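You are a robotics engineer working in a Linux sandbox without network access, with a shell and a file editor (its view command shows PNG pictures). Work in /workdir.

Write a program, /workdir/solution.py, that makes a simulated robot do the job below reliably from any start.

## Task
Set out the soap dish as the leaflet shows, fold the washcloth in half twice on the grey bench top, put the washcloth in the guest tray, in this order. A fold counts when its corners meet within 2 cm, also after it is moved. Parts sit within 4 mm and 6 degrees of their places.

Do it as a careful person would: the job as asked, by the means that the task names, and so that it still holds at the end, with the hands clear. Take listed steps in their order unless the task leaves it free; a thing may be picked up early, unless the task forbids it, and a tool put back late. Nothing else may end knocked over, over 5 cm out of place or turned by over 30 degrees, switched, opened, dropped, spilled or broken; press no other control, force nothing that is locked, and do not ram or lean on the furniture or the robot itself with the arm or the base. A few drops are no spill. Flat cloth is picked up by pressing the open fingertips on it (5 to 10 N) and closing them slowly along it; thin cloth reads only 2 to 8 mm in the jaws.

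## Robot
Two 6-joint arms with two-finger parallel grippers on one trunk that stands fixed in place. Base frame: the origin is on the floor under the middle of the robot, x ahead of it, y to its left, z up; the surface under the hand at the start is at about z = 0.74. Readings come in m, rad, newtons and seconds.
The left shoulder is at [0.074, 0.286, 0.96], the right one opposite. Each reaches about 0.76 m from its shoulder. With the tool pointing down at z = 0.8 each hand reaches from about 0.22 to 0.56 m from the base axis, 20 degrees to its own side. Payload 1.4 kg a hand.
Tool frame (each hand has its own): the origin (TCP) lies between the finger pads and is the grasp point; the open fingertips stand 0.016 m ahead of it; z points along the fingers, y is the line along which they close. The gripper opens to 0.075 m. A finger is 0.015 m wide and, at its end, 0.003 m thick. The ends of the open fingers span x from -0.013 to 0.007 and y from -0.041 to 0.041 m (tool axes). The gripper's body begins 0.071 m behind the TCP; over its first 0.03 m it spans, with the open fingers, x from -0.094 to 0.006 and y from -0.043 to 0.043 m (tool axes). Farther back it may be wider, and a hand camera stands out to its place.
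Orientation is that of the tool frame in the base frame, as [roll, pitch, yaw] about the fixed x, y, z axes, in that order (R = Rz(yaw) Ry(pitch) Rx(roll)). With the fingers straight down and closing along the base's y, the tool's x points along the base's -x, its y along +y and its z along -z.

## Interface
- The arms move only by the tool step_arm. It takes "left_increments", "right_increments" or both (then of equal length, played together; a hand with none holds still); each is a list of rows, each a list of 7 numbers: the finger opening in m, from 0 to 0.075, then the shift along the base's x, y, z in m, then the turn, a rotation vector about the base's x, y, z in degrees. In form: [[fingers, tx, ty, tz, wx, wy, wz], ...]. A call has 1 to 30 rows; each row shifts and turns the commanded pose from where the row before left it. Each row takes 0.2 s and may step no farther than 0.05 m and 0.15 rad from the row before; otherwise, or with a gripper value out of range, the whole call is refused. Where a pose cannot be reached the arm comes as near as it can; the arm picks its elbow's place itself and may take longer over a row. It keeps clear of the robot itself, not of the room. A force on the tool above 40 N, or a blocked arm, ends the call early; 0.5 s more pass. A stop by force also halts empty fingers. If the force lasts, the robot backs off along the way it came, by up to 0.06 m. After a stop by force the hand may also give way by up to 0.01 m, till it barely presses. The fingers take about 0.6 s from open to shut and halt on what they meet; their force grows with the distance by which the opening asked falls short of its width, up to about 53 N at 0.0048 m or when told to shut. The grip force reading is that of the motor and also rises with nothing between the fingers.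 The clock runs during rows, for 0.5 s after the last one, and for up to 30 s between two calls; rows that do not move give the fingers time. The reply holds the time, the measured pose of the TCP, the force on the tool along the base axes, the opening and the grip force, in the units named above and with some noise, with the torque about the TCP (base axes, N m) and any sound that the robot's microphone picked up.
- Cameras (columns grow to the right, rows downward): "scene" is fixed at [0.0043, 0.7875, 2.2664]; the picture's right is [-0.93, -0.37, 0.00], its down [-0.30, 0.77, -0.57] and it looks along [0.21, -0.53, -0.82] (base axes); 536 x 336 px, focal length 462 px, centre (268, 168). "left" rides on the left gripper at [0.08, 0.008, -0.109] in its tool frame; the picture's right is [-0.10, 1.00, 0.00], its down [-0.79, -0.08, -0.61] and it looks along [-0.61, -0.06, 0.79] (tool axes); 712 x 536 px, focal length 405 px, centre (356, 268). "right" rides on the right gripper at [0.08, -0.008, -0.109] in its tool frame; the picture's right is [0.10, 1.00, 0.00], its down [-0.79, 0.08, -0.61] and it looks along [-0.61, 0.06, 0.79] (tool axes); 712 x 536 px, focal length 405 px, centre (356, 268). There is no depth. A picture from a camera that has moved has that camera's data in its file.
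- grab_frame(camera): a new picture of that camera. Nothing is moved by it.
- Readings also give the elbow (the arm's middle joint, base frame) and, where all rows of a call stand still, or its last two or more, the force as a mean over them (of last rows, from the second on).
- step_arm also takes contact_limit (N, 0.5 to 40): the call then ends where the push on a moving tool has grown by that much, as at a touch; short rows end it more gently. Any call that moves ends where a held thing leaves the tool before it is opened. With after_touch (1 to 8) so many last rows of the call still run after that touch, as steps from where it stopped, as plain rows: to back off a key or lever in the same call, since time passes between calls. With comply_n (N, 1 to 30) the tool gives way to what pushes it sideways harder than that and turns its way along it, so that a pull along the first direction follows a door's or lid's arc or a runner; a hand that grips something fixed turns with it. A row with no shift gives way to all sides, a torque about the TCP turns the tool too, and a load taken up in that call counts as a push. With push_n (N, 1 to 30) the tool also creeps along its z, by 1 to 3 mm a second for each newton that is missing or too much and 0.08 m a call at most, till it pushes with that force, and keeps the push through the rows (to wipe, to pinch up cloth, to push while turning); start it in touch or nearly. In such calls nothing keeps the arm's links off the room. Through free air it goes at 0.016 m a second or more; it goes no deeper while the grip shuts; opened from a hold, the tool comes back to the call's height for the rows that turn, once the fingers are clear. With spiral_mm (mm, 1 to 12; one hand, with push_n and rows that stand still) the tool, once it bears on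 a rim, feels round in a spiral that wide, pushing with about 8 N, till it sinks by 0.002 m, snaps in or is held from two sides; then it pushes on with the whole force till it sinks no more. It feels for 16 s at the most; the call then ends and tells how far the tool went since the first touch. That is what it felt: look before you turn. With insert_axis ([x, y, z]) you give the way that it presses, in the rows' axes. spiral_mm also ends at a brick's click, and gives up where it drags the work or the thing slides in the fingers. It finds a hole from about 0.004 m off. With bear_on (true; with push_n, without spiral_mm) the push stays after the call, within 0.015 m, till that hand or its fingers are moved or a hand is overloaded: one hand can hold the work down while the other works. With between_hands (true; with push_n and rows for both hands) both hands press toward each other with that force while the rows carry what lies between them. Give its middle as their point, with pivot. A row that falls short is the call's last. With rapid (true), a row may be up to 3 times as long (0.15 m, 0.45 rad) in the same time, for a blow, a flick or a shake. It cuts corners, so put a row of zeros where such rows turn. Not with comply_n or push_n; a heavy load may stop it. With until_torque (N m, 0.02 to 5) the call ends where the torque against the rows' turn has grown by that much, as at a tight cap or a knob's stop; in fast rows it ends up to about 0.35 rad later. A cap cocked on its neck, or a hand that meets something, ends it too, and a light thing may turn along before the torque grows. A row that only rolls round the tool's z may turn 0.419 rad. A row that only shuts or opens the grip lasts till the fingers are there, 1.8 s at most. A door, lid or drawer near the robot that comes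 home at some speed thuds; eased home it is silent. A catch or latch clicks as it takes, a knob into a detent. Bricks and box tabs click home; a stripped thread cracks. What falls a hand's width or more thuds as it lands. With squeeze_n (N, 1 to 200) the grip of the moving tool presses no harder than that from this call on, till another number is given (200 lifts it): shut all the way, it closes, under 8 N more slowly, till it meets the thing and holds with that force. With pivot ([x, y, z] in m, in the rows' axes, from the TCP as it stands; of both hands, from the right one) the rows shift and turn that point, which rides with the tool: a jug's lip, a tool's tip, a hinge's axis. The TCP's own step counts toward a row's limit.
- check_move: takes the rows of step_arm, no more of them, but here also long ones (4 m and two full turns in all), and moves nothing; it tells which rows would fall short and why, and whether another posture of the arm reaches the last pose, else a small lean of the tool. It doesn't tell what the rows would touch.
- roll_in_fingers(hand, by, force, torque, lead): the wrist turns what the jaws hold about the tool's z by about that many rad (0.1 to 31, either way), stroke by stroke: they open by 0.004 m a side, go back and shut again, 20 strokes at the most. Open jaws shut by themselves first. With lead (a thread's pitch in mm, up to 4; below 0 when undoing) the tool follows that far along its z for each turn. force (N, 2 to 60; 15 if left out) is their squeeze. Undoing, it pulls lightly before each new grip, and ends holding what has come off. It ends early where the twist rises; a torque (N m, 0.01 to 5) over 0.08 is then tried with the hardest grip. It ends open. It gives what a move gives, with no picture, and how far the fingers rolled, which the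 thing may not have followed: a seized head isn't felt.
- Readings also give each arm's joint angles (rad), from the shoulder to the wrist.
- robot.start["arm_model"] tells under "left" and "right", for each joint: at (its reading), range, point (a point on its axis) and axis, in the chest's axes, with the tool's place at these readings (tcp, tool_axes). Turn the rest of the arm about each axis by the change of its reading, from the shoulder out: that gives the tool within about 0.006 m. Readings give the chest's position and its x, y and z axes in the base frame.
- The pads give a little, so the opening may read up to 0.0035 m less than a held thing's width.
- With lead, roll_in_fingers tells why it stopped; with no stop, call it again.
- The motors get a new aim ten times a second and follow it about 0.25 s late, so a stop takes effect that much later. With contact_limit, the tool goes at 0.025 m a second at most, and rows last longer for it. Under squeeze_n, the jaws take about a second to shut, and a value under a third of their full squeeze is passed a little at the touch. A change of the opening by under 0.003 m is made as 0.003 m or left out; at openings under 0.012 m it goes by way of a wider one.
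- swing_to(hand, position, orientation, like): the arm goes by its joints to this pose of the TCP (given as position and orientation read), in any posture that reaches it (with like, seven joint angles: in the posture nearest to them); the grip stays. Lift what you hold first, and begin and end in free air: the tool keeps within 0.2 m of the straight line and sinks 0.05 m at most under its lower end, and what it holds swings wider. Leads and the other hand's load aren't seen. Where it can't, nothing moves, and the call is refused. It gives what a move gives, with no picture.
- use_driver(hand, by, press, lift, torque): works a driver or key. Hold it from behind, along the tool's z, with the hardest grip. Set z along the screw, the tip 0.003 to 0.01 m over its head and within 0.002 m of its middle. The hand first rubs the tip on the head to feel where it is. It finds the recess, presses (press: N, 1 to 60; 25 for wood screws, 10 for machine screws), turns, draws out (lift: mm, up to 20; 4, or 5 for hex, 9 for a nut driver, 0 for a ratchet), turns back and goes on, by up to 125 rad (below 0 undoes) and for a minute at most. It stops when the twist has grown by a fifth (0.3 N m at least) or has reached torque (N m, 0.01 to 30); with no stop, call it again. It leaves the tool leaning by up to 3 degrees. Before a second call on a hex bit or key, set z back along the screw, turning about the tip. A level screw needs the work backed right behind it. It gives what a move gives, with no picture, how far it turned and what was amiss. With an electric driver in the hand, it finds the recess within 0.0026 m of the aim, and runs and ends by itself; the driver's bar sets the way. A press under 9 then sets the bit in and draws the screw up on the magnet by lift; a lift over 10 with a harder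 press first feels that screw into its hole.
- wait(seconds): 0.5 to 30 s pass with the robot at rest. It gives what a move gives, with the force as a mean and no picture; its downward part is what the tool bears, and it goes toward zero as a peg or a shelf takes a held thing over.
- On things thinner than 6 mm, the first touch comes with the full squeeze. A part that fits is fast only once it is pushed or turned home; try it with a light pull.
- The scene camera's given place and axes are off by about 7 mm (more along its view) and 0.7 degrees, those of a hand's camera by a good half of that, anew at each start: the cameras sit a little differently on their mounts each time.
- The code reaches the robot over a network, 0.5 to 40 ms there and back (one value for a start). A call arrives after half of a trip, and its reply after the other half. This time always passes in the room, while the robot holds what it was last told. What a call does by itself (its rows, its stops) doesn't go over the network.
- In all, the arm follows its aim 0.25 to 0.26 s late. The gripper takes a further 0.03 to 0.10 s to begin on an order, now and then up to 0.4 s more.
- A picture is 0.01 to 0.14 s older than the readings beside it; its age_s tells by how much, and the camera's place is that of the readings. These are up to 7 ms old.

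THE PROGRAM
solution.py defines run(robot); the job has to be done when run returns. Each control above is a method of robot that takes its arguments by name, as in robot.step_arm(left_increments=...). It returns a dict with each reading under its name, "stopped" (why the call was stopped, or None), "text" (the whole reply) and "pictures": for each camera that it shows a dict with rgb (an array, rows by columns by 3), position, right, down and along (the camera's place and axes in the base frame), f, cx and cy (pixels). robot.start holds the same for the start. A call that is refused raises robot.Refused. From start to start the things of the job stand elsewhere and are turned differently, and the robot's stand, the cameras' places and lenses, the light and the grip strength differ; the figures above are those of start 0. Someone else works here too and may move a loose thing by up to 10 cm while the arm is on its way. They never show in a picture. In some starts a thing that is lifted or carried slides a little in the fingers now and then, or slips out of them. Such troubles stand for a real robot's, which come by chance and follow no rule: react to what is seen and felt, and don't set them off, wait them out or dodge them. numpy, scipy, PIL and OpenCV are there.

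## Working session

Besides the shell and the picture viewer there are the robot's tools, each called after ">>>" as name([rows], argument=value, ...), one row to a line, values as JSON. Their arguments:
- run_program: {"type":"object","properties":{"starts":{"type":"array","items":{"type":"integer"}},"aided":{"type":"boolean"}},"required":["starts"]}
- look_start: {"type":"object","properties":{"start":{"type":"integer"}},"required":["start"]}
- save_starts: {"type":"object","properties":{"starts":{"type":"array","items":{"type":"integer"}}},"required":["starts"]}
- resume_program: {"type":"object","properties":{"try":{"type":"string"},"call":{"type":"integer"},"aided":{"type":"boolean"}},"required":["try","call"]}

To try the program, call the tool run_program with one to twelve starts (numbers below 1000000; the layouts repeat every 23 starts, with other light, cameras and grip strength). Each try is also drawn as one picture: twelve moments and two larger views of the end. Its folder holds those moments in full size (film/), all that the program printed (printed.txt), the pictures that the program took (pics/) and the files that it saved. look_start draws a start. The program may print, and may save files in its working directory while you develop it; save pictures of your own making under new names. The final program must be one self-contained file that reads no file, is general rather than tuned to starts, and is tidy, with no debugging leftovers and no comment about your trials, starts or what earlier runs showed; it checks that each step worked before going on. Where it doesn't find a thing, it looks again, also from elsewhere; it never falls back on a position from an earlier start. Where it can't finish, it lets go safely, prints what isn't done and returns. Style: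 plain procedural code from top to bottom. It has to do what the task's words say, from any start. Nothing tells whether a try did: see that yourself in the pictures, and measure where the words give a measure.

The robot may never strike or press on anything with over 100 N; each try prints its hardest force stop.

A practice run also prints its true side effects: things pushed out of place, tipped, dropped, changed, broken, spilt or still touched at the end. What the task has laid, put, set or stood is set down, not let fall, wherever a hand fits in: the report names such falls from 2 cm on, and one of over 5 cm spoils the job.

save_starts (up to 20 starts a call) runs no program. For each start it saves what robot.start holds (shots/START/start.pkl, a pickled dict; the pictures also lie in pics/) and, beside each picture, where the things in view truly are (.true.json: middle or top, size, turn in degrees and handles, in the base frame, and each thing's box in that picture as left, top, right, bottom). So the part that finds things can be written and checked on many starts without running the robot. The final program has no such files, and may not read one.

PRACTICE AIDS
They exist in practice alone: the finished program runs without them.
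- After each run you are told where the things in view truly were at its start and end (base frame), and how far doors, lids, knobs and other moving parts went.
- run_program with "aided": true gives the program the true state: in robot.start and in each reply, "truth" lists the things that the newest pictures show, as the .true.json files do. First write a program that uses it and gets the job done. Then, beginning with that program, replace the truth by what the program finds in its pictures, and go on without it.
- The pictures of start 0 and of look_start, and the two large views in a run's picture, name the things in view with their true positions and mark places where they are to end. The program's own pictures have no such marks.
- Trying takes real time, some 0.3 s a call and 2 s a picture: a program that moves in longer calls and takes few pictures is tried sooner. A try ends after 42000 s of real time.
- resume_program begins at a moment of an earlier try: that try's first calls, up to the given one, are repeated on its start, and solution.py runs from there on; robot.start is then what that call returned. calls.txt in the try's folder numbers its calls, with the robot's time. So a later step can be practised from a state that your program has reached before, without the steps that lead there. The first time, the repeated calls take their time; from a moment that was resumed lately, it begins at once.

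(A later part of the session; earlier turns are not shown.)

```bash
cd /workdir && cat src/20_see.py
```

```text
# ------------------------------------------------------------------ pictures

# Convex pieces of the finger on the tool's +y side (y from its pad), in the tool frame.
FINGER_CUTS = [(0.016, 0.0065, -0.008, 0.003), (-0.013, 0.006, -0.029, 0.007),
               (-0.052, 0.006, -0.058, 0.024), (-0.071, 0.004, -0.060, 0.025)]
APEX = np.array([0.0062, 0.0388, 0.0150])   # the corner of an open fingertip that the camera sees on top


def project(view, points):
    local = (points - view["pose"][0]) @ view["pose"][1]
    return local[..., :2] / np.maximum(local[..., 2:], 1e-3) * view["f"] + view["centre"]


def on_plane(view, pixels, z):
    rays = np.c_[(pixels - view["centre"]) / view["f"], np.ones(len(pixels))] @ view["pose"][1].T
    return view["pose"][0] + rays * ((z - view["pose"][0][2]) / np.minimum(rays[:, 2:], -1e-3))


def sample(image, pixels):
    """Interpolated values of an image at pixels given as an array of rows by columns by 2."""
    pixels = pixels.astype(np.float32)
    return cv2.remap(image, pixels[..., 0], pixels[..., 1], cv2.INTER_LINEAR, borderMode=cv2.BORDER_REPLICATE)


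def gripper_mask(view, hand, width):
    """Where the hand's own gripper hides the view."""
    mask = np.zeros(view["rgb"].shape[:2], np.uint8)
    pieces = [[(x, y, z) for x in (0.004, -0.06) for y in (-0.062, 0.062) for z in (-0.062, -0.085)]]
    for side in (-1, 1):
        cuts = [[(x, side * (width / 2 + y), z) for x in (near, far) for y in (0, thick)]
                for z, near, far, thick in FINGER_CUTS]
        pieces += [a + b for a, b in zip(cuts, cuts[1:])]
    for piece in pieces:
        pixels = project(view | {"pose": ARM[hand]["camera"]}, np.array(piece) - TIP)
        cv2.fillConvexPoly(mask, cv2.convexHull(pixels.round().astype(np.int32)), 1)
    return cv2.dilate(mask, np.ones((9, 9), np.uint8)) > 0


def make_view(picture, camera):
    rgb = np.asarray(picture["rgb"])
    view = {"camera": camera, "rgb": rgb, "f": picture["f"], "centre": np.array([picture["cx"], picture["cy"]]) - 0.5,
            "log": np.log(cv2.GaussianBlur(rgb.astype(np.float32), (0, 0), 0.8) + 6)}
    if camera in HANDS:
        view.update(q=ARM[camera]["q"], width=ARM[camera]["width"])
        return refresh(view)
    return view | {"pose": camera_pose(picture), "blind": np.zeros(rgb.shape[:2], bool)}


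def refresh(view):
    """Works out a hand camera's place with the present calibration."""
    hand = view["camera"]
    view["hand"] = tip_pose(hand, view["q"])
    view["pose"] = compose(view["hand"], ARM[hand]["camera"])
    view["blind"] = gripper_mask(view, hand, view["width"])
    return view


def look(camera):
    return make_view(ROBOT["link"].grab_frame(camera=camera)["pictures"][camera], camera)


def shade(view, weights):
    return view["log"] @ np.array(weights, np.float32)


def fingertip_pixel(view, guess):
    """The top of the dark fingertip near this pixel, if it stands out from what is behind it."""
    left, top = int(guess[0]) - 40, int(guess[1]) - 40
    patch = cv2.GaussianBlur(view["rgb"].max(2).astype(np.float32), (0, 0), 0.7)[top:top + 100, left:left + 80]
    patch = cv2.resize(patch, None, fx=4, fy=4)
    dark, light = np.percentile(patch[-60:], 15), np.median(patch[:200])
    mask = cv2.morphologyEx((patch < dark + 0.45 * (light - dark)).astype(np.uint8), cv2.MORPH_OPEN, np.ones((9, 9)))
    labels = cv2.connectedComponents(mask)[1]
    if light < 1.6 * dark + 5 or not labels[-1].any():
        return None
    rows, columns = np.nonzero(labels == np.bincount(labels[-1][labels[-1] > 0]).argmax())
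    cap = columns[rows < rows.min() + 10]
    if rows.min() < 8 or np.ptp(cap) > 50:
        return None
    return np.array([left + (cap.mean() + 0.5) / 4 - 0.5, top + rows.min() / 4 - 0.5])


def calibrate_camera(hand, views):
    """Finds how the camera sits on the gripper from where it sees the open fingertips."""
    mount, corners = ARM[hand]["camera"], APEX * [[1, -1, 1], [1, 1, 1]] - TIP
    typical = {"rgb": np.median([view["rgb"] for view in views], axis=0)}
    seen = []
    for guess in project(views[0] | {"pose": mount}, corners):
        found = [p for p in (fingertip_pixel(view, guess) for view in views + [typical]) if p is not None]
        if not found:
            return False
        seen.append(np.median(found, axis=0))

    def moved(x):
        return mount[0] + x[:3], mount[1] @ yaw_matrix(x[3])

    change = least_squares(lambda x: (project(views[0] | {"pose": moved(x)}, corners) - seen).ravel(),
                           np.zeros(4), x_scale=0.01).x
    if np.linalg.norm(change[:3]) > 0.02 or abs(change[3]) > 2 * DEG:
        return False
    ARM[hand]["camera"] = moved(change)
    return True


# ------------------------------------------------------------------ shapes of the things

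# Weights of log red, green and blue that are high on a material.
WOODY, BRIGHT, WHITE = (1, 0, -1), (1 / 3, 1 / 3, 1 / 3), (0, 0.3, 0.7)
BROWN, PINK, GREEN = (1, -0.7, -0.45), (1, -2, 1), (-1, 1.5, -0.5)
TRAY_FLOOR, DECK, POCKET_Y, WELL_Y, WELL = 0.005, 0.013, 0.100, -0.039, 0.194
X, Y, Z = np.eye(3)


def edge_points(a, b, faces, weights, radius=0.0, crease=False):
    """Points along an edge between two faces. A crease shows from every side, others only as an outline."""
    a, b = np.array(a, float), np.array(b, float)
    count = max(2, round(np.linalg.norm(b - a) / 0.004))
    return [(a + (b - a) * (i + 0.5) / count - radius * (faces[0] + faces[1]), unit(b - a), *faces,
             weights, radius, crease) for i in range(count)]


def ring_points(half, y, z, level, facing, weights, radius=0.0, trim=0.0, crease=False):
    """The four edges of a level rectangle; facing is 1 for a block and -1 for a hole."""
    points = []
    for s in (-1, 1):
        points += edge_points((s * half[0], y - half[1] + trim, z), (s * half[0], y + half[1] - trim, z),
                              (level, facing * s * X), weights, radius, crease)
        points += edge_points((trim - half[0], y + s * half[1], z), (half[0] - trim, y + s * half[1], z),
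                              (level, facing * s * Y), weights, radius, crease)
    return points


def block_points(size, weights, radius, corner):
    half = np.array(size[:2]) / 2
    points = ring_points(half, 0, size[2], Z, 1, weights, radius, corner)
    points += ring_points(half, 0, 0, -Z, 1, weights, radius, corner)
    for sx, sy in ((1, 1), (1, -1), (-1, 1), (-1, -1)):
        x, y = sx * half[0], sy * half[1]
        points += edge_points((x, y, radius), (x, y, size[2] - radius), (sx * X, sy * Y), weights, corner)
    return points


def shape(size, boxes, points, tone, period):
    names = ("point", "along", "face", "other face", "weights", "radius", "crease")
    return {"size": np.array(size), "boxes": np.array(boxes, float), "tone": tone, "period": period,
            **{name: np.array(values) for name, values in zip(names, zip(*points))}}


def tray_shape(w=0.103, n=0.142, h=0.026, wall=0.006, pocket=(0.0485, 0.030)):
    front = WELL_Y + WELL / 2
    boxes = [[(-w, -n, 0), (wall - w, n, h)], [(w - wall, -n, 0), (w, n, h)], [(-w, -n, 0), (w, wall - n, h)],
             [(-w, -n, 0), (w, n, TRAY_FLOOR)], [(-w, front, 0), (w, POCKET_Y - pocket[1], DECK)],
             [(-w, POCKET_Y + pocket[1], 0), (w, n, DECK)], [(-w, front, 0), (-pocket[0], n, DECK)],
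             [(pocket[0], front, 0), (w, n, DECK)]]
    points = ring_points((w, n), 0, 0, -Z, 1, WOODY) + ring_points(pocket, POCKET_Y, DECK, Z, -1, BRIGHT, crease=True)
    for s in (-1, 1):
        points += edge_points((s * w, -n, h), (s * w, n, h), (Z, s * X), WOODY)
        points += edge_points((s * (w - wall), wall - n, h), (s * (w - wall), n, h), (Z, -s * X), BRIGHT, crease=True)
    points += edge_points((-w, -n, h), (w, -n, h), (Z, -Y), WOODY)
    points += edge_points((wall - w, n, DECK), (w - wall, n, DECK), (Z, Y), WOODY)
    points += edge_points((wall - w, wall - n, h), (w - wall, wall - n, h), (Z, Y), BRIGHT, crease=True)
    points += edge_points((wall - w, front, DECK), (w - wall, front, DECK), (Z, -Y), BRIGHT, crease=True)
    return shape((2 * w, 2 * n, h), boxes, points, (WOODY, 0.35), 2 * np.pi)


def dish_shape(n=0.0475, w=0.029, h=0.018, wall=0.003, radius=0.0015, corner=0.005):
    boxes = [[(-n, -w, 0), (n, w, 0.004)], [(-n, -w, 0), (wall - n, w, h)], [(n - wall, -w, 0), (n, w, h)],
             [(-n, -w, 0), (n, wall - w, h)], [(-n, w - wall, 0), (n, w, h)]]
    points = block_points((2 * n, 2 * w, h), WHITE, radius, corner)
    points += ring_points((n - wall, w - wall), 0, h, Z, -1, WHITE, radius, wall)
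    return shape((2 * n, 2 * w, h), boxes, points, None, np.pi)


def rest_shape(n=0.042, w=0.0235, h=0.022, runner=0.007, step=0.014, slat=0.009, pitch=0.0188, radius=0.0012):
    boxes, points = [], []
    for s in (-1, 1):
        y = s * (w - runner / 2)
        boxes.append([(-n, y - runner / 2, 0), (n, y + runner / 2, step)])
        points += [(p[0] + y * Y, *p[1:]) for p in block_points((2 * n, runner, step), BROWN, radius, radius)]
    for x in pitch * np.arange(-2, 3):
        boxes.append([(x - slat / 2, -w, step), (x + slat / 2, w, h)])
        points += [(p[0] + (x, 0, step), *p[1:]) for p in block_points((slat, 2 * w, h - step), BROWN, radius, radius)]
    return shape((2 * n, 2 * w, h), boxes, points, ((1, -0.7, -0.3), 0.2), np.pi)


def soap_shape(n=0.037, w=0.021, h=0.026, radius=0.0065):
    return shape((2 * n, 2 * w, h), [[(-n, -w, 0), (n, w, h)]], block_points((2 * n, 2 * w, h), PINK, radius, radius),
                 (PINK, 0.2), np.pi)


SHAPES = {"tray": tray_shape(), "dish": dish_shape(), "rest": rest_shape(), "soap": soap_shape()}
PARTS = ("dish", "rest", "soap")


# ------------------------------------------------------------------ measuring a thing by its edges

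def rays_hit(boxes, eye, points, near, far):
    """Whether the lines of sight through the points meet a box between two multiples of their length."""
    rays = points - eye + 1e-9
    a, b = (boxes[:, None, 0] - eye) / rays, (boxes[:, None, 1] - eye) / rays
    enter, leave = np.minimum(a, b).max(2), np.maximum(a, b).min(2)
    return ((enter < leave) & (leave > near) & (enter < far)).any(0)


def visible_edges(view, name, pose, others):
    """The points of a thing's edges that this view shows, with their outward normals and colour weights."""
    form = SHAPES[name]
    eye = pose[1].T @ (view["pose"][0] - pose[0])
    sight = unit(form["point"] - eye)
    normal = unit(np.cross(form["along"], sight))
    outline = (sight * form["face"]).sum(1) * (sight * form["other face"]).sum(1) < 0
    outwards = np.where(form["crease"][:, None], form["other face"], form["face"] + form["other face"])
    normal *= np.sign((normal * outwards).sum(1))[:, None]
    points = form["point"] + normal * form["radius"][:, None]
    beside = points + normal * (0.0004 + 0.45 * form["radius"][:, None])
    if name == "dish":
        hidden = rays_hit(form["boxes"], eye, beside, 0, 1.02)
    else:
        hidden = rays_hit(form["boxes"], eye, beside + normal * 0.001, 0, 9) | rays_hit(form["boxes"], eye, beside, 0, 9)
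    covered = rays_hit(form["boxes"], eye, points + 0.0004 * Z, 0, 0.995)
    shown = np.where(form["crease"], ~covered, outline & ~hidden)
    points, normal = pose[0] + points[shown] @ pose[1].T, normal[shown] @ pose[1].T
    pixels = project(view, points)
    height, width = view["blind"].shape
    free = (pixels > 4).all(1) & (pixels < [width - 5, height - 5]).all(1)
    free &= (points - view["pose"][0]) @ view["pose"][1][:, 2] > 0.03
    free[free] &= ~view["blind"][pixels[free, 1].astype(int), pixels[free, 0].astype(int)]
    for other, (position, axes) in others.items():
        boxes = SHAPES[other]["boxes"] + np.array([[-1, -1, 0], [1, 1, 1]]) * (0.0 if other == "tray" else 0.0012)
        free &= ~rays_hit(boxes, axes.T @ (view["pose"][0] - position), (points - position) @ axes, 0, 1)
    return points[free], normal[free], form["weights"][shown][free]


def edge_profiles(view, name, pose, others, reach):
    """For each visible edge point: how sharply the thing's colour ends along its normal, in steps of half
    a pixel, and how many pixels the point moves that way when the thing shifts or turns."""
    points, normals, weights = visible_edges(view, name, pose, others)
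    if len(points) < 15:
        return None
    pixels = project(view, points)
    across = (project(view, points + 1e-4 * normals) - pixels) / 1e-4
    levers, directions = (points - pose[0]) @ pose[1], normals @ pose[1]
    slopes = np.c_[directions, np.cross(levers, directions)] * np.linalg.norm(across, axis=1)[:, None]
    steps = np.arange(-reach - 1.5, reach + 1.6, 0.5)
    line = pixels[:, None] + unit(across)[:, None] * steps[:, None]
    along = unit(across)[:, None, ::-1] * [1, -1]
    colours = np.mean([sample(view["log"], line + along * shift) for shift in (-2.4, -1.2, 0, 1.2, 2.4)], axis=0)
    profile = (colours * weights[:, None]).sum(2)
    fall = np.pad(profile[:, :-4] - profile[:, 4:], ((0, 0), (2, 2)))
    fall[sample(view["blind"].astype(np.float32), line) > 0] = 0
    return steps, fall, slopes


def edge_offsets(steps, fall, reach):
    """How far from each point the picture's edge lies, in pixels; NaN where none shows."""
    best = np.clip((fall * np.exp(-0.5 * (steps / reach) ** 2)).argmax(1), 3, len(steps) - 4)
    before, peak, after = (fall[np.arange(len(best)), best + i] for i in (-1, 0, 1))
    offsets = steps[best] + 0.25 * np.clip((before - after) / np.minimum(before - 2 * peak + after, -1e-6), -1, 1)
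    return np.where((peak > 0.06) & (before > 0) & (after > 0) & (peak >= np.maximum(before, after)), offsets, np.nan)


def best_shift(view, name, pose, spread, search, others):
    """Tries all small shifts and level turns of a thing, and gives the pose at which most edges meet."""
    sight = (pose[0] - view["pose"][0]) @ pose[1]
    edges = edge_profiles(view, name, pose, others, 1.5 * search * view["f"] / np.linalg.norm(sight) + 8)
    if not edges:
        return pose
    steps, fall, slopes = edges
    shifts = np.linspace(-search, search, 17)
    x, y, depth, yaw = (a.ravel() for a in np.meshgrid(shifts, shifts, np.linspace(-2, 2, 5) * spread[2],
                                                       np.linspace(-5, 5, 9) * DEG))
    moves = np.c_[np.c_[x, y, 0 * x] + np.outer(depth, sight / max(abs(sight[2]), 0.6 * np.linalg.norm(sight))),
                  np.outer(yaw, Z)]
    index = np.clip(np.round((moves @ slopes.T - steps[0]) * 2).astype(int), 0, len(steps) - 1)
    best = moves[np.tanh(fall / 0.2)[np.arange(len(fall)), index].sum(1).argmax()]
    return compose(pose, (best[:3], turn(best[3:])))


def fit(view, name, pose, spread, search=0.006, others=None):
    """Lays a thing's edges on those of the picture, starting from a pose that is known to about spread
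    (shift and turn in its own axes). Gives the pose, the share of edge points that fit and their normal
    equations, or None if too little of it shows."""
    prior, others, reach = pose, others or {}, 3.5
    if name == "tray":
        reach = max(reach, search * view["f"] / np.linalg.norm(pose[0] - view["pose"][0]))
    else:
        pose = best_shift(view, name, pose, spread, search, others)
    for reach in [max(2.5, reach * 0.7 ** i) for i in range(3 + int(np.log(reach / 2.5) / 0.357))]:
        edges = edge_profiles(view, name, pose, others, reach)
        if not edges:
            return None
        offsets = edge_offsets(*edges[:2], reach)
        found = ~np.isnan(offsets)
        offsets, slopes = offsets[found], edges[2][found]
        away = np.r_[pose[1].T @ (pose[0] - prior[0]), turn_of(prior[1].T @ pose[1])]
        step = np.zeros(6)
        for width in np.array([1.0, 0.5, 0.3, 0.25, 0.25]) * reach:
            weight = 1 / (1 + ((offsets - slopes @ step) / width) ** 2) ** 2 / max(1.0, reach / 4) ** 2
            normal = slopes.T @ (slopes * weight[:, None])
            step = np.linalg.solve(normal + np.diag(spread ** -2.0), slopes.T @ (weight * offsets) - away / spread ** 2)
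        pose = compose(pose, (step[:3], turn(step[3:])))
    rest = offsets - slopes @ step
    near = abs(rest) < np.maximum(1.0, 0.0005 * np.linalg.norm(slopes[:, :3], axis=1))
    return {"pose": pose, "share": near.sum() / len(found), "count": len(found),
            "normal": normal, "pull": slopes.T @ (weight * rest)}


# ------------------------------------------------------------------ searching the bench

CELL = 0.002


def grid_over(low, high, cell=CELL):
    return np.stack(np.meshgrid(*(np.arange(a, b, cell) for a, b in zip(low, high)), indexing="ij"), -1)


GRID = grid_over((0.12, -0.70), (0.86, 0.56))


def bench_margin(points):
    """How far these points lie inside the bench top's front and left edges."""
    return np.minimum(points[..., 0] - BENCH.get("front", 0.0), BENCH.get("left", 1.0) - points[..., 1])


def from_above(view, image, z, grid=GRID):
    """An image redrawn on a grid at the level z, and how well the view shows each cell."""
    points = np.dstack([grid, np.full(grid.shape[:2], z)])
    pixels = project(view, points)
    clear = np.pad(~view["blind"][2:-2, 2:-2], 2).astype(np.float32)
    rays = points - view["pose"][0]
    steep = -rays[..., 2] / np.linalg.norm(rays, axis=2)
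    shown = (sample(clear, pixels) > 0.99) & (rays @ view["pose"][1][:, 2] > 0.03) & (steep > 0.3)
    return sample(image, pixels), (shown * steep ** 2).astype(np.float32)


def colourful(view):
    """How far each pixel's colour is from the bench top's grey."""
    tint = cv2.blur(view["log"] - view["log"].mean(2, keepdims=True), (3, 3))
    some = tint[::4, ::4][~view["blind"][::4, ::4]]
    return np.linalg.norm(tint - np.median(some[np.linalg.norm(some, axis=1) <= np.percentile(np.linalg.norm(some, axis=1), 40)], axis=0), axis=2)


def evidence(views, name, level, grid):
    """For each cell, between -1 and 1: whether it looks like this thing, standing at that level."""
    form, total, weight = SHAPES[name], 0.0, 0.15
    for view in views:
        if form["tone"]:
            weights, threshold = form["tone"]
            tone, shown = from_above(view, shade(view, weights), level + form["size"][2] * 0.6, grid)
            vote = np.clip((tone - threshold) / (0.4 * threshold), -1, 1)
            if name == "rest":
                light, _ = from_above(view, shade(view, BRIGHT), level + form["size"][2] * 0.6, grid)
                usual = np.percentile(light[shown > 0], 70) if shown.any() else 0.0
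                vote = np.minimum(vote, np.clip((usual - 0.35 - light) / 0.15, -1, 1))
        else:
            light, shown = from_above(view, shade(view, WHITE), level + form["size"][2], grid)
            ridge = cv2.morphologyEx(light, cv2.MORPH_TOPHAT, np.ones((6, 6), np.uint8))
            vote = cv2.dilate(np.clip(ridge / 0.07 - 1, -1, 1), np.ones((3, 3), np.uint8))
            vote[from_above(view, colourful(view), level + form["size"][2], grid)[0] > 0.15] = -1
        total, weight = total + vote * shown, weight + shown
    return (total / weight).astype(np.float32)


def template(name, yaw):
    size = SHAPES[name]["size"]
    half = int((np.hypot(size[0], size[1]) / 2 + 0.03) / CELL)
    cells = np.stack(np.meshgrid(*[np.arange(-half, half + 1) * CELL] * 2, indexing="ij"), -1)
    outside = (abs(cells @ yaw_matrix(yaw)[:2, :2]) - size[:2] / 2).max(2)
    if name == "dish":
        on, off = abs(outside + 0.0015) < 0.002, (abs(outside + 0.0015) > 0.009) & (outside < 0.018)
    else:
        on, off = outside < 0, (outside > 0.006) & (outside < 0.022)
    return (on / on.sum() - off / off.sum()).astype(np.float32) / 2


def candidates(views, name, count, middle=(0.47, -0.05), radius=0.5, level=BENCH_Z):
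    """The likeliest poses of a thing within radius of middle, best first."""
    span = radius + SHAPES[name]["size"][:2].max()
    grid = grid_over(np.maximum(np.array(middle[:2]) - span, GRID[0, 0]),
                     np.minimum(np.array(middle[:2]) + span, GRID[-1, -1]))
    votes = evidence(views, name, level, grid)
    yaws = np.arange(0, np.pi, 6 * DEG)
    scores = np.array([cv2.filter2D(votes, -1, template(name, yaw), borderType=cv2.BORDER_CONSTANT) for yaw in yaws])
    allowed = (np.linalg.norm(grid - middle[:2], axis=2) < radius) & (bench_margin(grid) > 0)
    best, poses = np.where(allowed, scores.max(0), -1), []
    while len(poses) < count and best.max() > 0.12:
        i, j = np.unravel_index(best.argmax(), best.shape)
        poses.append(flat_pose(*grid[i, j], level, yaws[scores[:, i, j].argmax()]))
        dbg("candidate", name, best[i, j], ps(poses[-1])) if radius > 0.2 else 0
        best[np.linalg.norm(grid - grid[i, j], axis=2) < 0.04] = -1
    return poses


# ------------------------------------------------------------------ calibration

def is_calibrated(hand):
    return sum(sight["hand"] == hand for sight in SIGHTS) >= 4


def note_sight(view, name, found):
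    """Keeps a measurement of a thing that lies on the bench; it is one landmark until it is moved."""
    fresh = {"place": np.r_[found["pose"][0][:2], yaw_of(found["pose"][1])]}
    sight = {"hand": view["camera"], "q": view["q"], "mark": MARKS.setdefault(name, fresh),
             "normal": found["normal"], "pull": found["pull"], "seen": compose(inverse(view["pose"]), found["pose"]),
             "depth": 0.002 if name == "tray" else 0.008}
    SIGHTS.append(sight)
    calibrate()
    if sight["misfit"] > 40:
        dbg("new mark", name, sight["misfit"], fresh["place"], MARKS[name]["place"])
        sight["mark"] = MARKS[name] = fresh
        calibrate()


def levelled(pose, z):
    return flat_pose(pose[0][0], pose[0][1], z, yaw_of(pose[1]))


def calibrate():
    """Fits the errors of both arms, and the places of the landmarks, to all sights."""
    marks = list({id(sight["mark"]): sight["mark"] for sight in SIGHTS}.values())
    column = {id(mark): 2 * len(ERROR_SPREAD) + 3 * i for i, mark in enumerate(marks)}
    play = np.array([0.1, 0.1, 0.1, 0.25, 0.25, 0.25]) * DEG
    for lenience in (100.0, 10.0, 3.0, 1.0, 1.0):
        stiffness = np.r_[np.tile(ERROR_SPREAD ** -2.0, 2), np.ones(3 * len(marks))]
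        normal = np.diag(stiffness)
        pull = -stiffness * np.r_[ARM["left"]["error"], ARM["right"]["error"], np.zeros(3 * len(marks))]
        for sight in SIGHTS:
            hand, place = sight["hand"], sight["mark"]["place"]
            tips, twists = tip_pose(hand, sight["q"], True)
            position, axes = compose(compose(tips, ARM[hand]["camera"]), sight["seen"])
            gap = np.r_[axes.T @ (np.r_[place[:2], BENCH_Z] - position), turn_of(axes.T @ yaw_matrix(place[2]))]
            carried = np.r_[axes.T @ (twists[:3] + np.cross(twists[3:].T, position - tips[0]).T), axes.T @ twists[3:]]
            slopes = np.zeros((6, len(pull)))
            first = HANDS.index(hand) * len(ERROR_SPREAD)
            slopes[:, first:first + len(ERROR_SPREAD)] = -carried
            first = column[id(sight["mark"])]
            slopes[:3, first:first + 2], slopes[3:, first + 2] = axes.T[:, :2], axes[2]
            depth = np.r_[sight["seen"][0] @ sight["seen"][1], 0, 0, 0] * sight["depth"]
            noise = ((carried[:, :6] * play ** 2) @ carried[:, :6].T + np.outer(depth, depth)
                     + np.diag([0.0007 ** 2] * 3 + [(0.2 * DEG) ** 2] * 3))
            soften = np.linalg.inv(np.eye(6) + sight["normal"] @ noise)
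            weight = soften @ sight["normal"]
            force = soften @ sight["pull"] - weight @ gap
            sight["misfit"] = force @ np.linalg.solve(weight + np.eye(6), force)
            trust = 1 / (1 + sight["misfit"] / (12 * lenience))
            normal += trust * slopes.T @ weight @ slopes
            pull += trust * slopes.T @ force
        step = np.linalg.solve(normal, pull)
        for hand, change in zip(HANDS, step[:2 * len(ERROR_SPREAD)].reshape(2, -1)):
            ARM[hand]["error"] = ARM[hand]["error"] + change
        for mark in marks:
            mark["place"] = mark["place"] + step[column[id(mark)]:][:3]
    for name, mark in MARKS.items():
        THINGS[name] = flat_pose(*mark["place"][:2], BENCH_Z, mark["place"][2])
```

```bash
cd /workdir && cat src/30_survey.py src/50_cloth.py
```

```text
# ------------------------------------------------------------------ looking round

def bearing(hand, point):
    away = point - ARM[hand]["point"][0]
    return np.arctan2(away[1], away[0])


def view_pose(hand, target, distance, axes, above):
    """The pose from which the camera sees the target at this angle above its axis."""
    place, camera_axes = ARM[hand]["camera"]
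    return target - axes @ (distance * camera_axes @ [0, -np.sin(above), np.cos(above)] + place), axes


def go_look(hand, target, distance, swing=0.0, lean=-15 * DEG, side=0.0, above=6 * DEG, floor=0.85):
    """Takes a picture of the target from the free pose in reach that is most like the one asked."""
    park(OTHER[hand])
    costs, poses = [], []
    for farther in (0, -0.03, 0.04, 0.08, 0.13, 0.2, 0.3):
        for share in (1, 0.75, 0.5, 0.25, 0):
            for more in np.arange(-20, 56, 5) * DEG:
                axes = tool_axes(bearing(hand, target) + swing * share, lean + more, side * share)
                pose = view_pose(hand, target, distance + farther, axes, above)
                if pose[0][2] >= floor and 0.16 < pose[0][0] < 0.57 and -27 * DEG < lean + more < 35 * DEG:
                    costs.append((farther / 0.06) ** 2 + ((1 - share) / 0.4) ** 2 + (more / (15 * DEG)) ** 2)
                    poses.append(pose)
    if not poses:
        return None
    costs = np.where(joints_for(hand, poses)[1] > 0.03, costs, np.inf)
    if np.isinf(costs.min()):
        return None
    travel(hand, poses[costs.argmin()], 0.86)
    return still_look(hand)


def still_look(hand):
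    """A picture from the hand's camera once the arm has come to rest."""
    for _ in range(3):
        before = hand_pose(hand)
        set_grip(hand, ARM[hand]["grip"], 1)
        if miss(hand, before) < 0.0005:
            break
    return look(hand)


def nearest_hand(point):
    return min(HANDS, key=lambda hand: np.linalg.norm((point - ARM[hand]["point"][0])[:2]))


def turned_like(pose, model):
    """The pose or its half turn, whichever is more like the model."""
    return pose if pose[1][:, 0] @ model[1][:, 0] > 0 else compose(pose, flat_pose(0, 0, 0, np.pi))


def measure(view, name, guess, radius=0.05):
    """Measures a thing that stands upright within radius of the guess; None if it doesn't show there."""
    if view is None:
        return None
    sure = is_calibrated(view["camera"])
    spread = np.r_[0.01, 0.01, 0.004, DEG, DEG, 5 * DEG] * (1 if sure else [2, 2, 4, 4, 4, 1])
    starts = [guess] + [turned_like(pose, guess) for pose in candidates([view], name, 2, guess[0], radius, guess[0][2])]
    if name == "tray" and name not in THINGS:
        starts += [compose(pose, flat_pose(0, 0, 0, np.pi)) for pose in starts]
    search = 0.02 if name == "tray" and not sure else 0.007
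    others = {other: pose for other, pose in THINGS.items() if other not in (name, "tray")
              and np.linalg.norm(pose[0] - guess[0]) > 0.04}
    fits = [fit(view, name, start, spread, search, others) for start in starts]
    fits = [f for f in fits if f and f["count"] > (150 if name == "tray" else 30)]
    best = max(fits, key=lambda f: f["share"], default=None)
    dbg("measure", name, view["camera"], np.round([f["share"] for f in fits], 2), best and (best["count"], ps(best["pose"])))
    return best if best and best["share"] > 0.5 else None


def sight(hand, name, guess, distance, *angles, **options):
    """Goes to look at a thing on the bench, and notes it if it is there."""
    view = go_look(hand, guess[0] + 0.01 * UP, distance, *angles, **options)
    found = measure(view, name, guess, 0.07)
    if found:
        note_sight(view, name, found)
    return found and view


def overview(hand, shift=0.0):
    """Pictures of this hand's half of the work place."""
    side = 1 if hand == "left" else -1
    views = [go_look(hand, np.array([x, side * y, BENCH_Z]), distance, swing * side + shift, lean, above=14 * DEG, floor=0.89)
             for x, y, distance, swing, lean in ((0.27, 0.15, 0.33, -0.3, -0.4), (0.50, 0.26, 0.43, 0.0, 0.0),
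                                                 (0.55, 0.0, 0.45, 0.2, 0.1))]
    return [view for view in views if view]


def confirm(name, guess):
    """Whether the thing stands at the guess, in two pictures from different sides."""
    hand = "right" if name == "tray" else nearest_hand(guess[0])
    distance, floor = (0.32, 0.85) if name == "tray" else (0.23, 0.82)
    known = THINGS.pop(name, None), MARKS.pop(name, None), len(SIGHTS)
    if known[1] and apart(known[0], guess) < 0.01:
        THINGS[name], MARKS[name] = known[:2]
    if sight(hand, name, guess, distance, -20 * DEG, floor=floor):
        mark = MARKS[name]
        for swing in (40 * DEG, -55 * DEG):
            if sight(hand, name, THINGS[name], distance, swing, floor=floor) and MARKS[name] is mark:
                return True
    del SIGHTS[known[2]:]
    THINGS.pop(name, None)
    MARKS.pop(name, None)
    return False


def find(name, views=()):
    """Looks for a thing on the bench: where it was, in these views, then in new ones from elsewhere."""
    if name in THINGS and confirm(name, levelled(THINGS[name], BENCH_Z)):
        return True
    for shift in (None, 0.0, 0.6, -0.6):
        if shift is not None:
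            views = overview("left", shift) + overview("right", shift) + [look("scene")]
        for guess in candidates(views, name, 4) if views else []:
            if confirm(name, guess):
                return True
    return False


def bench_edge(views, axis, inner, outer, across):
    """The first long straight edge of the grey top on the way from inner to outer along this axis."""
    along = np.arange(inner, outer, np.sign(outer - inner) * CELL)
    grid = np.stack(np.meshgrid(along, np.arange(*across, CELL), indexing="ij"), -1)[..., ::1 - 2 * axis]
    total, weight = 0.0, 15.0
    for view in views:
        light, shown = from_above(view, view["log"], BENCH_Z, grid)
        grey = from_above(view, colourful(view), BENCH_Z, grid)[0] < 0.12
        shown = (shown[4:] > 0) & (shown[:-4] > 0) & grey[:-4]
        step = np.clip((light[4:] - light[:-4]) / 0.2, -1, 1) * shown[..., None]
        total, weight = total + abs(step.sum(1)).max(1), weight + shown.sum(1)
    score = ndimage.gaussian_filter1d(total / weight, 1.5)
    peaks = (score == ndimage.maximum_filter1d(score, 15)) & (score > 0.65 * score.max())
    dbg("edge", axis, along[2:-2][peaks], score[peaks], score[:max(1, peaks.argmax() - 8)].max())
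    return along[2 + peaks.argmax()]


def map_bench(views):
    """Notes the bench top's edges, and the cells on which something coloured lies."""
    total, weight = 0.0, 0.01
    for view in views:
        colour, shown = from_above(refresh(view), colourful(view), BENCH_Z + 0.005)
        total, weight = total + shown * (colour > 0.15), weight + shown
    BENCH["taken"] = total / weight > 0.6
    BENCH["front"] = bench_edge(views, 0, 0.38, 0.12, (-0.45, 0.2))
    BENCH["left"] = bench_edge(views, 1, 0.15, 0.55, (BENCH["front"] + 0.02, 0.75))


def survey():
    """Calibrates the cameras and arms on the tray and the parts, and finds the bench top's edges."""
    views = {hand: overview(hand) for hand in HANDS}
    park("right")
    scene = look("scene")
    for hand in HANDS:
        calibrate_camera(hand, views[hand])
    if not find("tray", [refresh(view) for view in views["left"] + views["right"]] + [scene]):
        return False
    for hand, stands in (("right", ((0.30, 45, 10, 12), (0.26, 0, 10, -15), (0.28, -50, 0, 0), (0.33, -40, -25, 12))),
                         ("left", ((0.42, 0, -20, 0), (0.36, 25, -10, 12), (0.34, -35, -10, -12), (0.28, -10, 0, 0)))):
        for distance, *angles in stands:
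            view = sight(hand, "tray", THINGS["tray"], distance, *np.array(angles) * DEG, floor=0.88 if hand == "left" else 0.85)
            views[hand] += [view] if view else []
    for hand in HANDS:
        calibrate_camera(hand, views[hand])
    calibrate()
    views = views["left"] + views["right"]
    map_bench(views)
    for name in PARTS:
        if not find(name, [refresh(view) for view in views] + [scene]):
            return False
    for hand in HANDS:
        for name in PARTS:
            if hand != nearest_hand(THINGS[name][0]):
                sight(hand, name, THINGS[name], 0.25, floor=0.85)
    map_bench(views)
    return True


# ------------------------------------------------------------------ seeing the cloth

SIDE = 0.272    # of the cloth when it lies flat
FINE = 0.001    # cell of its outline


def cloth_region(views, middle, level=BENCH_Z + 0.002, span=0.3):
    """The outline of the green patch near middle that all the views agree on, as points on its level."""
    grid = grid_over(middle[:2] - span, middle[:2] + span, FINE)
    green, seen = np.ones(grid.shape[:2], bool), np.zeros(grid.shape[:2], bool)
    for view in views:
        tone, shown = from_above(view, cv2.blur(shade(view, GREEN), (3, 3)), level, grid)
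        green &= (tone > 0.27) | (shown == 0)
        seen |= shown > 0
    mask = cv2.morphologyEx((green & seen).astype(np.uint8), cv2.MORPH_CLOSE, np.ones((3, 3)))
    mask = cv2.morphologyEx(mask, cv2.MORPH_OPEN, np.ones((3, 3)))
    outline = max(cv2.findContours(mask, cv2.RETR_EXTERNAL, cv2.CHAIN_APPROX_NONE)[0], key=cv2.contourArea, default=None)
    if outline is None or cv2.contourArea(outline) * FINE ** 2 < 0.004:
        return None
    columns, rows = outline[:, 0].T
    return {"outline": grid[rows, columns], "area": cv2.contourArea(outline) * FINE ** 2,
            "sure": cv2.erode(seen.astype(np.uint8), np.ones((7, 7)))[rows, columns] > 0}


def box_of(region, yaw=0.0):
    """The rectangle that follows an outline, with its x axis near yaw: pose, size and the outline's corners."""
    points = region["outline"]
    angle = cv2.minAreaRect((points * 1000).astype(np.float32))[2] * DEG
    axes = yaw_matrix(yaw + wrap(angle - yaw, np.pi / 2))[:2, :2]
    local = points @ axes
    low, high = local.min(0), local.max(0)
    lines = {}
    for axis in (0, 1):
        inner = abs(local[:, 1 - axis] - (low + high)[1 - axis] / 2) < 0.4 * (high - low)[1 - axis]
        for end, edge in ((-1, low), (1, high)):
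            side = local[inner & region["sure"] & (abs(local[:, axis] - edge[axis]) < 0.3 * (high - low)[axis])]
            lines[axis, end] = (np.polyfit(side[:, 1 - axis], side[:, axis], 1) if len(side) > 20
                                else np.array([0.0, edge[axis]]))
    corners = []
    for sx, sy in ((-1, -1), (1, -1), (1, 1), (-1, 1)):
        (a, b), (c, d) = lines[0, sx], lines[1, sy]
        corners.append(axes @ np.linalg.solve([[1, -a], [-c, 1]], [b, d]))
    corners = np.c_[corners, np.full(4, BENCH_Z)]
    along, across = corners[1] + corners[2] - corners[0] - corners[3], corners[2] + corners[3] - corners[0] - corners[1]
    both = along + np.cross(across, UP)
    return {"pose": (corners.mean(0), yaw_matrix(np.arctan2(both[1], both[0]))), "corners": corners,
            "size": np.linalg.norm([along, across], axis=1) / 2,
            "gaps": np.linalg.norm(points - corners[:, None, :2], axis=2).min(1),
            "stray": np.percentile([abs(cv2.pointPolygonTest(corners[:, :2].astype(np.float32), tuple(p), True))
                                    for p in points[region["sure"]][::3].tolist()], 98)}


def look_at_cloth(middle, distance=0.36):
    """Pictures of the cloth from both hands, with the fingers shut and out of the way."""
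    views = []
    for hand in HANDS:
        ARM[hand]["grip"] = 0.0
        views.append(go_look(hand, np.r_[middle[:2], BENCH_Z], distance, lean=-25 * DEG, above=6 * DEG))
    return [view for view in views if view]
```

```bash
cd /workdir && cat src/40_parts.py
```

```text
# ------------------------------------------------------------------ choosing how to take a part

LEANS = np.arange(-20, 36, 5) * DEG
SIDES = (0, -3, 3, -6, 6)   # sideways tilts that a grip may have, in degrees
GRIP_HEIGHT = {"dish": 0.007, "rest": 0.011, "soap": 0.009}   # of the fingertips above a part's foot
SEAT = {"dish": TRAY_FLOOR, "rest": TRAY_FLOOR + 0.004, "soap": TRAY_FLOOR + 0.026}   # its foot in the tray
RIM = {"dish": DECK, "rest": TRAY_FLOOR + 0.018, "soap": TRAY_FLOOR + 0.026}          # what it has to clear


def grip_on(name, lean, flip=0.0, side=0.0, height=0.0):
    """The fingertips' pose in a part's own frame."""
    return (max(height, GRIP_HEIGHT[name]) + 0.007 * abs(np.sin(lean))) * UP, tool_axes(flip, lean, side)


def grip_costs(hand, name, poses, sides=(0,)):
    """For each pose of a part and each lean: the cost of the best grip in reach, and its flip and side tilt."""
    choices = np.array([(flip, side * DEG) for flip in (0, np.pi) for side in sides])
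    grips = [grip_on(name, lean, *choice) for lean in LEANS for choice in choices]
    tips = [compose(pose, grip) for pose in poses for grip in grips]
    room = np.minimum(joints_for(hand, tips)[1], joints_for(hand, [raised(tip, 0.035) for tip in tips])[1])
    room = room.reshape(len(poses), len(LEANS), len(choices))
    costs = (abs(choices[:, 1]) / (2 * DEG) + ((LEANS[:, None] - 5 * DEG) / (22 * DEG)) ** 2
             + np.where(room > 0.015, 0.1 / (abs(room) + 0.05), np.inf))
    return costs.min(2), choices[costs.argmin(2)]


def clearance(without):
    """For each cell of the grid, how far it is to the bench's edges and to all things but this one."""
    free = ~BENCH["taken"] & (bench_margin(GRID) > -0.015)
    for name, (position, axes) in THINGS.items():
        if name != without:
            free &= (abs((GRID - position[:2]) @ axes[:2, :2]) > SHAPES[name]["size"][:2] / 2).any(2)
    return ndimage.distance_transform_edt(free) * CELL


def seat_of(name, tray):
    return compose(tray, flat_pose(0, POCKET_Y, SEAT[name], 0))


def at_seat(name):
    return np.linalg.norm(THINGS[name][0] - seat_of(name, THINGS["tray"])[0]) < 0.02


def plan_carry(name):
    """The hand and lean for a part, and the free spot to take it to first if it can't go to the tray at once."""
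    take = {hand: grip_costs(hand, name, [THINGS[name]], SIDES)[0][0] for hand in HANDS}
    put = grip_costs("right", name, [seat_of(name, THINGS["tray"])], SIDES + (-9, 9))[0][0]
    plans = [((take["right"] + put).min(), "right", LEANS[(take["right"] + put).argmin()], None)]
    free = clearance(name)[::10, ::10]
    cells = GRID[::10, ::10]
    near = (free > 0.055) & (cells[..., 0] < 0.58) & (cells[..., 1] > THINGS["tray"][0][1])
    near &= np.linalg.norm(cells - ARM["right"]["point"][0][:2], axis=2) < 0.62
    spots = [flat_pose(*cell, BENCH_Z, yaw) for cell in cells[near] for yaw in np.arange(0, np.pi, 15 * DEG)]
    if spots and plans[0][0] > 5 and not at_seat(name):
        there = {hand: grip_costs(hand, name, spots)[0] for hand in HANDS}
        onwards = (there["right"] + put).min(1) + np.repeat(0.1 / np.minimum(free[near], 0.08), 12)
        for hand in HANDS:
            costs = take[hand] + there[hand] + onwards[:, None]
            spot, lean = np.unravel_index(costs.argmin(), costs.shape)
            plans.append((costs.min() + 2, hand, LEANS[lean], spots[spot]))
    cost, *plan = min(plans, key=lambda plan: plan[0])
    dbg("plan", name, [(round(float(p[0]), 1), p[1], round(p[2] / DEG), p[3] and ps(p[3])) for p in plans])
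    return plan if np.isfinite(cost) else None


# ------------------------------------------------------------------ moving a part

def holds(hand, name):
    return abs(ARM[hand]["width"] - SHAPES[name]["size"][1] + 0.001) < 0.006


def take_part(hand, name, lean):
    """Grips a part and lifts it a little. Gives its pose in the hand, or None."""
    pose, again = THINGS[name], at_seat(name)
    flip, side = grip_costs(hand, name, [pose], SIDES + (-9, 9))[1][0, abs(LEANS - lean).argmin()]
    height = RIM[name] + 0.003 + BENCH_Z - pose[0][2] if again else 0.0
    grip = grip_on(name, lean, flip, side, height)
    park(OTHER[hand])
    ARM[hand]["grip"] = OPEN if again else min(OPEN, SHAPES[name]["size"][1] + 0.02)
    travel(hand, raised(compose(pose, grip), 0.045), 0.85)
    for above in (0.022, 0.0):
        found = measure(still_look(hand), name, pose, 0.02)
        if found and apart(found["pose"], pose) < 0.025:
            pose = levelled(found["pose"], found["pose"][0][2])
        elif not again:
            return back_off(hand)
        dbg("take", name, ps(pose), "hand", ps(hand_pose(hand)))
        move({hand: raised(compose(pose, grip), above)}, 0.008, 0.0015)
    MARKS.pop(name, None)
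    dbg("grip at", (hand_pose(hand)[0] - compose(pose, grip)[0]) * 1000, miss(hand, compose(pose, grip)))
    set_grip(hand, 0.0, 8, squeeze_n=25)
    dbg("width", ARM[hand]["width"])
    if not holds(hand, name):
        return let_go(hand)
    held = compose(inverse(hand_pose(hand)), pose)
    move({hand: raised(hand_pose(hand), 0.03)}, 0.01)
    upright = inverse(grip_on(name, lean, flip))
    return part_in_hand(still_look(hand), name, (held[0] * [1, 0, 1], upright[1])) or let_go(hand)


def part_in_hand(view, name, held, thorough=True):
    """Measures anew how a part lies in the hand; None if it is gone."""
    spread = np.r_[0.005, 0.003, 0.003, 1.5 * DEG, 5 * DEG, 2 * DEG]
    if not holds(view["camera"], name):
        return None
    for shift, pitch in ((0, 0), (-0.01, 0), (0.01, 0), (0, -0.2), (0, 0.2))[:5 if thorough else 1]:
        start = compose(compose(view["hand"], held), (shift * X, turn(pitch * Y)))
        found = fit(view, name, start, spread, 0.005)
        dbg("held", name, found and (round(float(found["share"]), 2), found["count"], compose(inverse(compose(view["hand"], held)), found["pose"])[0] * 1000, turn_of((view["hand"][1] @ held[1]).T @ found["pose"][1]) / DEG))
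        if found and found["share"] > 0.5:
            return compose(inverse(view["hand"]), found["pose"])
    return held


def let_go(hand):
    set_grip(hand, OPEN, 4)
    back_off(hand)


def hand_for(hand, goal, held):
    """The fingertips' pose that puts the held part at the goal, tipped sideways if it is out of reach otherwise."""
    for side in (0, -2, 2, -4, 4, -6, 6, -9, 9):
        tipped = goal[0] + 0.029 * abs(side) * DEG * UP, goal[1] @ turn(side * DEG * X)
        pose = compose(tipped, inverse(held))
        if in_reach(hand, [pose, raised(pose, 0.02)], 0.005):
            return pose
    return None


def carry(hand, held, goal, height):
    """Takes the held part to this height over the goal, turned the way that is in reach. Gives that goal."""
    def ease(end):
        pose = compose(end, inverse(held))
        facing = abs(wrap(yaw_of(pose[1]) + np.pi - bearing(hand, end[0]))) < 2.1
        return joints_for(hand, [pose])[1][0] + (hand_for(hand, end, held) is not None) + facing

    goal = max(goal, compose(goal, flat_pose(0, 0, 0, np.pi)), key=ease)
    travel(hand, raised(hand_for(hand, goal, held) or compose(goal, inverse(held)), height), 0.84)
    return goal


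def set_on_bench(hand, name, held, spot):
    """Sets the held part down at a spot, or beside it if something has come to lie there."""
    for _ in range(4):
        spot = carry(hand, held, spot, 0.025)
        held = part_in_hand(still_look(hand), name, held)
        if not held:
            break
        THINGS[name] = spot
        move({hand: raised(compose(spot, inverse(held)), -0.005)}, 0.005, touching=True)
        dbg("set on bench", compose(hand_pose(hand), held)[0][2] - BENCH_Z)
        if compose(hand_pose(hand), held)[0][2] < BENCH_Z + 0.008:
            break
        BENCH["taken"] |= np.linalg.norm(GRID - spot[0][:2], axis=2) < 0.04
        cells = GRID[clearance(name) > 0.055]
        spot = np.r_[min(cells, key=lambda cell: np.linalg.norm(cell - spot[0][:2] + [0.02, 0])), BENCH_Z], spot[1]
    let_go(hand)
    return bool(held)


def draw_nearer(name):
    """Slides a part that is out of reach towards the nearest arm, with the fingertips pressed on its top."""
    hand, (position, axes) = nearest_hand(THINGS[name][0]), THINGS[name]
    yaw, size = bearing(hand, position), SHAPES[name]["size"]
    spot = position - 0.25 * size[0] * axes[:, 0] * (axes[:, 0] @ heading(yaw))
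    spot[2] += 0.004 if name == "dish" else size[2]
    lean = next((lean for lean in np.arange(15, 45, 3) * DEG
                 if in_reach(hand, [(spot + 0.03 * UP, tool_axes(yaw, lean))], 0.15)), 45 * DEG)
    park(OTHER[hand])
    pose = spot + 0.007 * np.sin(lean) * UP, tool_axes(yaw, lean)
    ARM[hand]["grip"] = OPEN
    travel(hand, raised(pose, 0.045), 0.85)
    found = measure(still_look(hand), name, THINGS[name], 0.02)
    if not found:
        return back_off(hand)
    pose = pose[0] + found["pose"][0] - position, pose[1]
    set_grip(hand, 0.016, 4)
    move({hand: raised(pose, 0.008)}, 0.01, 0.002)
    move({hand: pose}, 0.005, touching=True)
    press([hand], 5)
    free = clearance(name)

    def room(way):
        cells = ((position - np.outer([0.04, 0.08], heading(way)))[:, :2] - GRID[0, 0]) // CELL
        return min(*free[tuple(cells.astype(int).T)], 0.045) - 0.015 * abs(way - yaw)

    way = max(yaw + np.arange(-50, 51, 10) * DEG, key=room)
    dbg("draw", name, hand, lean / DEG, (way - yaw) / DEG, ps(hand_pose(hand)), pose[0])
    move({hand: (hand_pose(hand)[0] - 0.07 * heading(way), pose[1])}, 0.005, push=5)
    dbg("drawn", ps(hand_pose(hand)))
    move({hand: (hand_pose(hand)[0] - 0.02 * pose[1][:, 2] + 0.04 * UP, pose[1])}, 0.01)
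    set_grip(hand, OPEN, 3)
    MARKS.pop(name, None)
    THINGS[name] = position - 0.06 * heading(way), axes


# ------------------------------------------------------------------ seating a part

SUNK = {"dish": 0.0045, "rest": 0.008, "soap": 0.004}   # a held part that is no higher over its seat is in it


def around(name, tray):
    """The tray and the parts that come before this one, in their places."""
    return {"tray": tray} | {part: seat_of(part, tray) for part in PARTS[:PARTS.index(name)]}


def tray_in_view(view, name, part, tray, first):
    """The tray's pose as a picture of a part at its seat shows it; once the dish is in, it is the measure."""
    others = around(name, tray) | {name: part}
    spread = np.r_[0.003, 0.003, 0.002, 0.5 * DEG, 0.5 * DEG, 0.7 * DEG] * (2.0 if first else 0.5)
    seen = None
    if first or name == "dish":
        found = fit(view, "tray", tray, spread, 0.01 if first else 0.0025, without(others, "tray"))
        dbg("tray in view", found and (round(float(found["share"]), 2), found["count"], compose(inverse(tray), found["pose"])[0] * 1000, turn_of(tray[1].T @ found["pose"][1]) / DEG))
        if found and found["share"] > 0.45 and found["count"] > 40:
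            seen = tray = found["pose"]
    if name != "dish":
        others = without(around(name, tray), "dish") | {name: part}
        found = fit(view, "dish", seat_of("dish", tray), spread, 0.007 if first else 0.003, others)
        dbg("dish in view", found and (round(float(found["share"]), 2), found["count"], compose(inverse(seat_of("dish", tray)), found["pose"])[0] * 1000, turn_of(tray[1].T @ found["pose"][1]) / DEG))
        if found and found["share"] > 0.6 and found["count"] > 22:
            seen = compose(found["pose"], inverse(flat_pose(0, POCKET_Y, SEAT["dish"], 0)))
    return seen


def without(things, name):
    return {other: pose for other, pose in things.items() if other != name}


def look_at_seat(hand, name, job, first=False):
    """Measures the held part and its seat in one picture, and notes in job how they lie to each other."""
    view = still_look(hand)
    job["held"] = part_in_hand(view, name, job["held"], first)
    if not job["held"]:
        return False
    part = compose(view["hand"], job["held"])
    seen = tray_in_view(view, name, part, job["tray"], first)
    job["tray"] = seen or job["tray"]
    goal = turned_like(seat_of(name, job["tray"]), part)
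    shift, yaw = goal[0] - part[0], wrap(yaw_of(goal[1]) - yaw_of(part[1]))
    job.update(goal=goal, part=part, shift=shift, yaw=yaw, above=-shift[2], astray=np.linalg.norm([*shift[:2], 0.04 * yaw]))
    dbg("off", name, compose(inverse(goal), part)[0] * 1000, turn_of(goal[1].T @ part[1]) / DEG)
    return bool(seen) or not first


def hover(hand, name, job, height):
    pose = hand_for(hand, job["goal"], job["held"]) or compose(job["goal"], inverse(job["held"]))
    move({hand: raised(pose, RIM[name] - SEAT[name] + height)}, 0.008, 0.0012)
    return look_at_seat(hand, name, job)


def line_up_and_lower(hand, name, job):
    """One attempt to bring the held part from over its seat into it; False if the part is lost."""
    if not hover(hand, name, job, 0.004):
        return False
    for _ in range(4):
        if job["astray"] < 0.0009:
            break
        if job["astray"] > 0.005:
            hover(hand, name, job, 0.004)
        else:
            nudge(hand, job["part"][0], job["shift"], job["yaw"])
            look_at_seat(hand, name, job)
        if not job["held"]:
            return False
    depth = job["above"] - (0.001 if name == "rest" else -0.001)
    move({hand: raised(hand_pose(hand), -depth)}, 0.003, touching=True)
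    dbg("lowered")
    if look_at_seat(hand, name, job) and job["above"] > SUNK[name] and name != "soap":
        send({hand: still_rows([0.0] * 5)}, push_n=8, spiral_mm=4, insert_axis=[0, 0, -1])
        dbg("spiral", ROBOT["reply"]["stopped"], [l[:300] for l in ROBOT["reply"]["text"].split("\n") if not l.startswith(("left_", "right_", "chest", "time_s", "right joints"))])
        forget_lead(hand)
        look_at_seat(hand, name, job)
    return bool(job["held"])


def set_in_tray(hand, name, held):
    """Takes the held part to its seat, lines it up in pictures that show both, lowers it and lets go."""
    job = {"held": held}
    for last in (False, True):
        job["tray"] = THINGS["tray"]
        carry(hand, job["held"], seat_of(name, job["tray"]), RIM[name] - SEAT[name] + 0.035)
        if look_at_seat(hand, name, job, True) or not job["held"] or last:
            break
        back_off(hand)
        find_tray_with(OTHER[hand])
    if job["held"] and hover(hand, name, job, 0.014):
        for _ in range(4):
            if not line_up_and_lower(hand, name, job):
                break
            if job["above"] < SUNK[name] and (name == "dish" or job["astray"] < 0.0018):
                break
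    let_go(hand)
    if job["held"]:
        THINGS[name] = job["goal"]
        note_tray(job["tray"])
    return bool(job["held"])


def note_tray(pose):
    """The tray slides easily; once it has, it is a new landmark."""
    if apart(pose, THINGS["tray"], 0.1) > 0.005:
        MARKS.pop("tray", None)
        THINGS["tray"] = levelled(pose, BENCH_Z)


def find_tray_with(hand):
    """Looks for the tray near its last place, with the hand that holds nothing."""
    guess = THINGS["tray"]
    for distance in (0.42, 0.36):
        found = measure(go_look(hand, guess[0], distance, lean=-20 * DEG, floor=0.88), "tray", guess, 0.14)
        if found:
            guess = found["pose"]
    note_tray(guess)
    park(hand)


def is_seated(name):
    """Looks whether a part sits in its place, from a second side if in doubt."""
    for swing in (0, 40 * DEG, -40 * DEG):
        goal = seat_of(name, THINGS["tray"])
        view = go_look("right", goal[0], 0.2, swing, -20 * DEG, above=10 * DEG, floor=0.83)
        tray = view and tray_in_view(view, name, goal, THINGS["tray"], True)
        if not tray:
            continue
        goal = seat_of(name, tray)
        loose = 1.0 if name == "dish" else 0.12
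        found = fit(view, name, goal, np.r_[0.004, 0.004, 0.004 * loose, 4 * DEG * loose, 4 * DEG * loose, 4 * DEG],
                    0.007, around(name, tray))
        if not found:
            continue
        shift, axes = compose(inverse(goal), found["pose"])
        dbg("seated", name, found["share"], found["count"], shift * 1000, turn_of(axes) / DEG)
        share, distance = {"dish": (0.7, 0.005), "rest": (0.16, 0.006), "soap": (0.35, 0.003)}[name]
        if (found["share"] > share and np.linalg.norm(shift) < distance
                and np.linalg.norm(turn_of(axes)[:2]) < 2.2 * DEG and abs(yaw_of(axes)) < 4 * DEG):
            return True
    return False


def set_out(name):
    """Brings a part to its place in the tray, by way of a nearer spot if need be."""
    for _ in range(9):
        plan = plan_carry(name)
        if plan:
            hand, lean, spot = plan
            held = take_part(hand, name, lean)
            if held and spot:
                if set_on_bench(hand, name, held, spot):
                    continue
            elif held and set_in_tray(hand, name, held):
                if is_seated(name):
                    return True
                continue
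        else:
            draw_nearer(name)
        if not find(name):
            break
    return False
```

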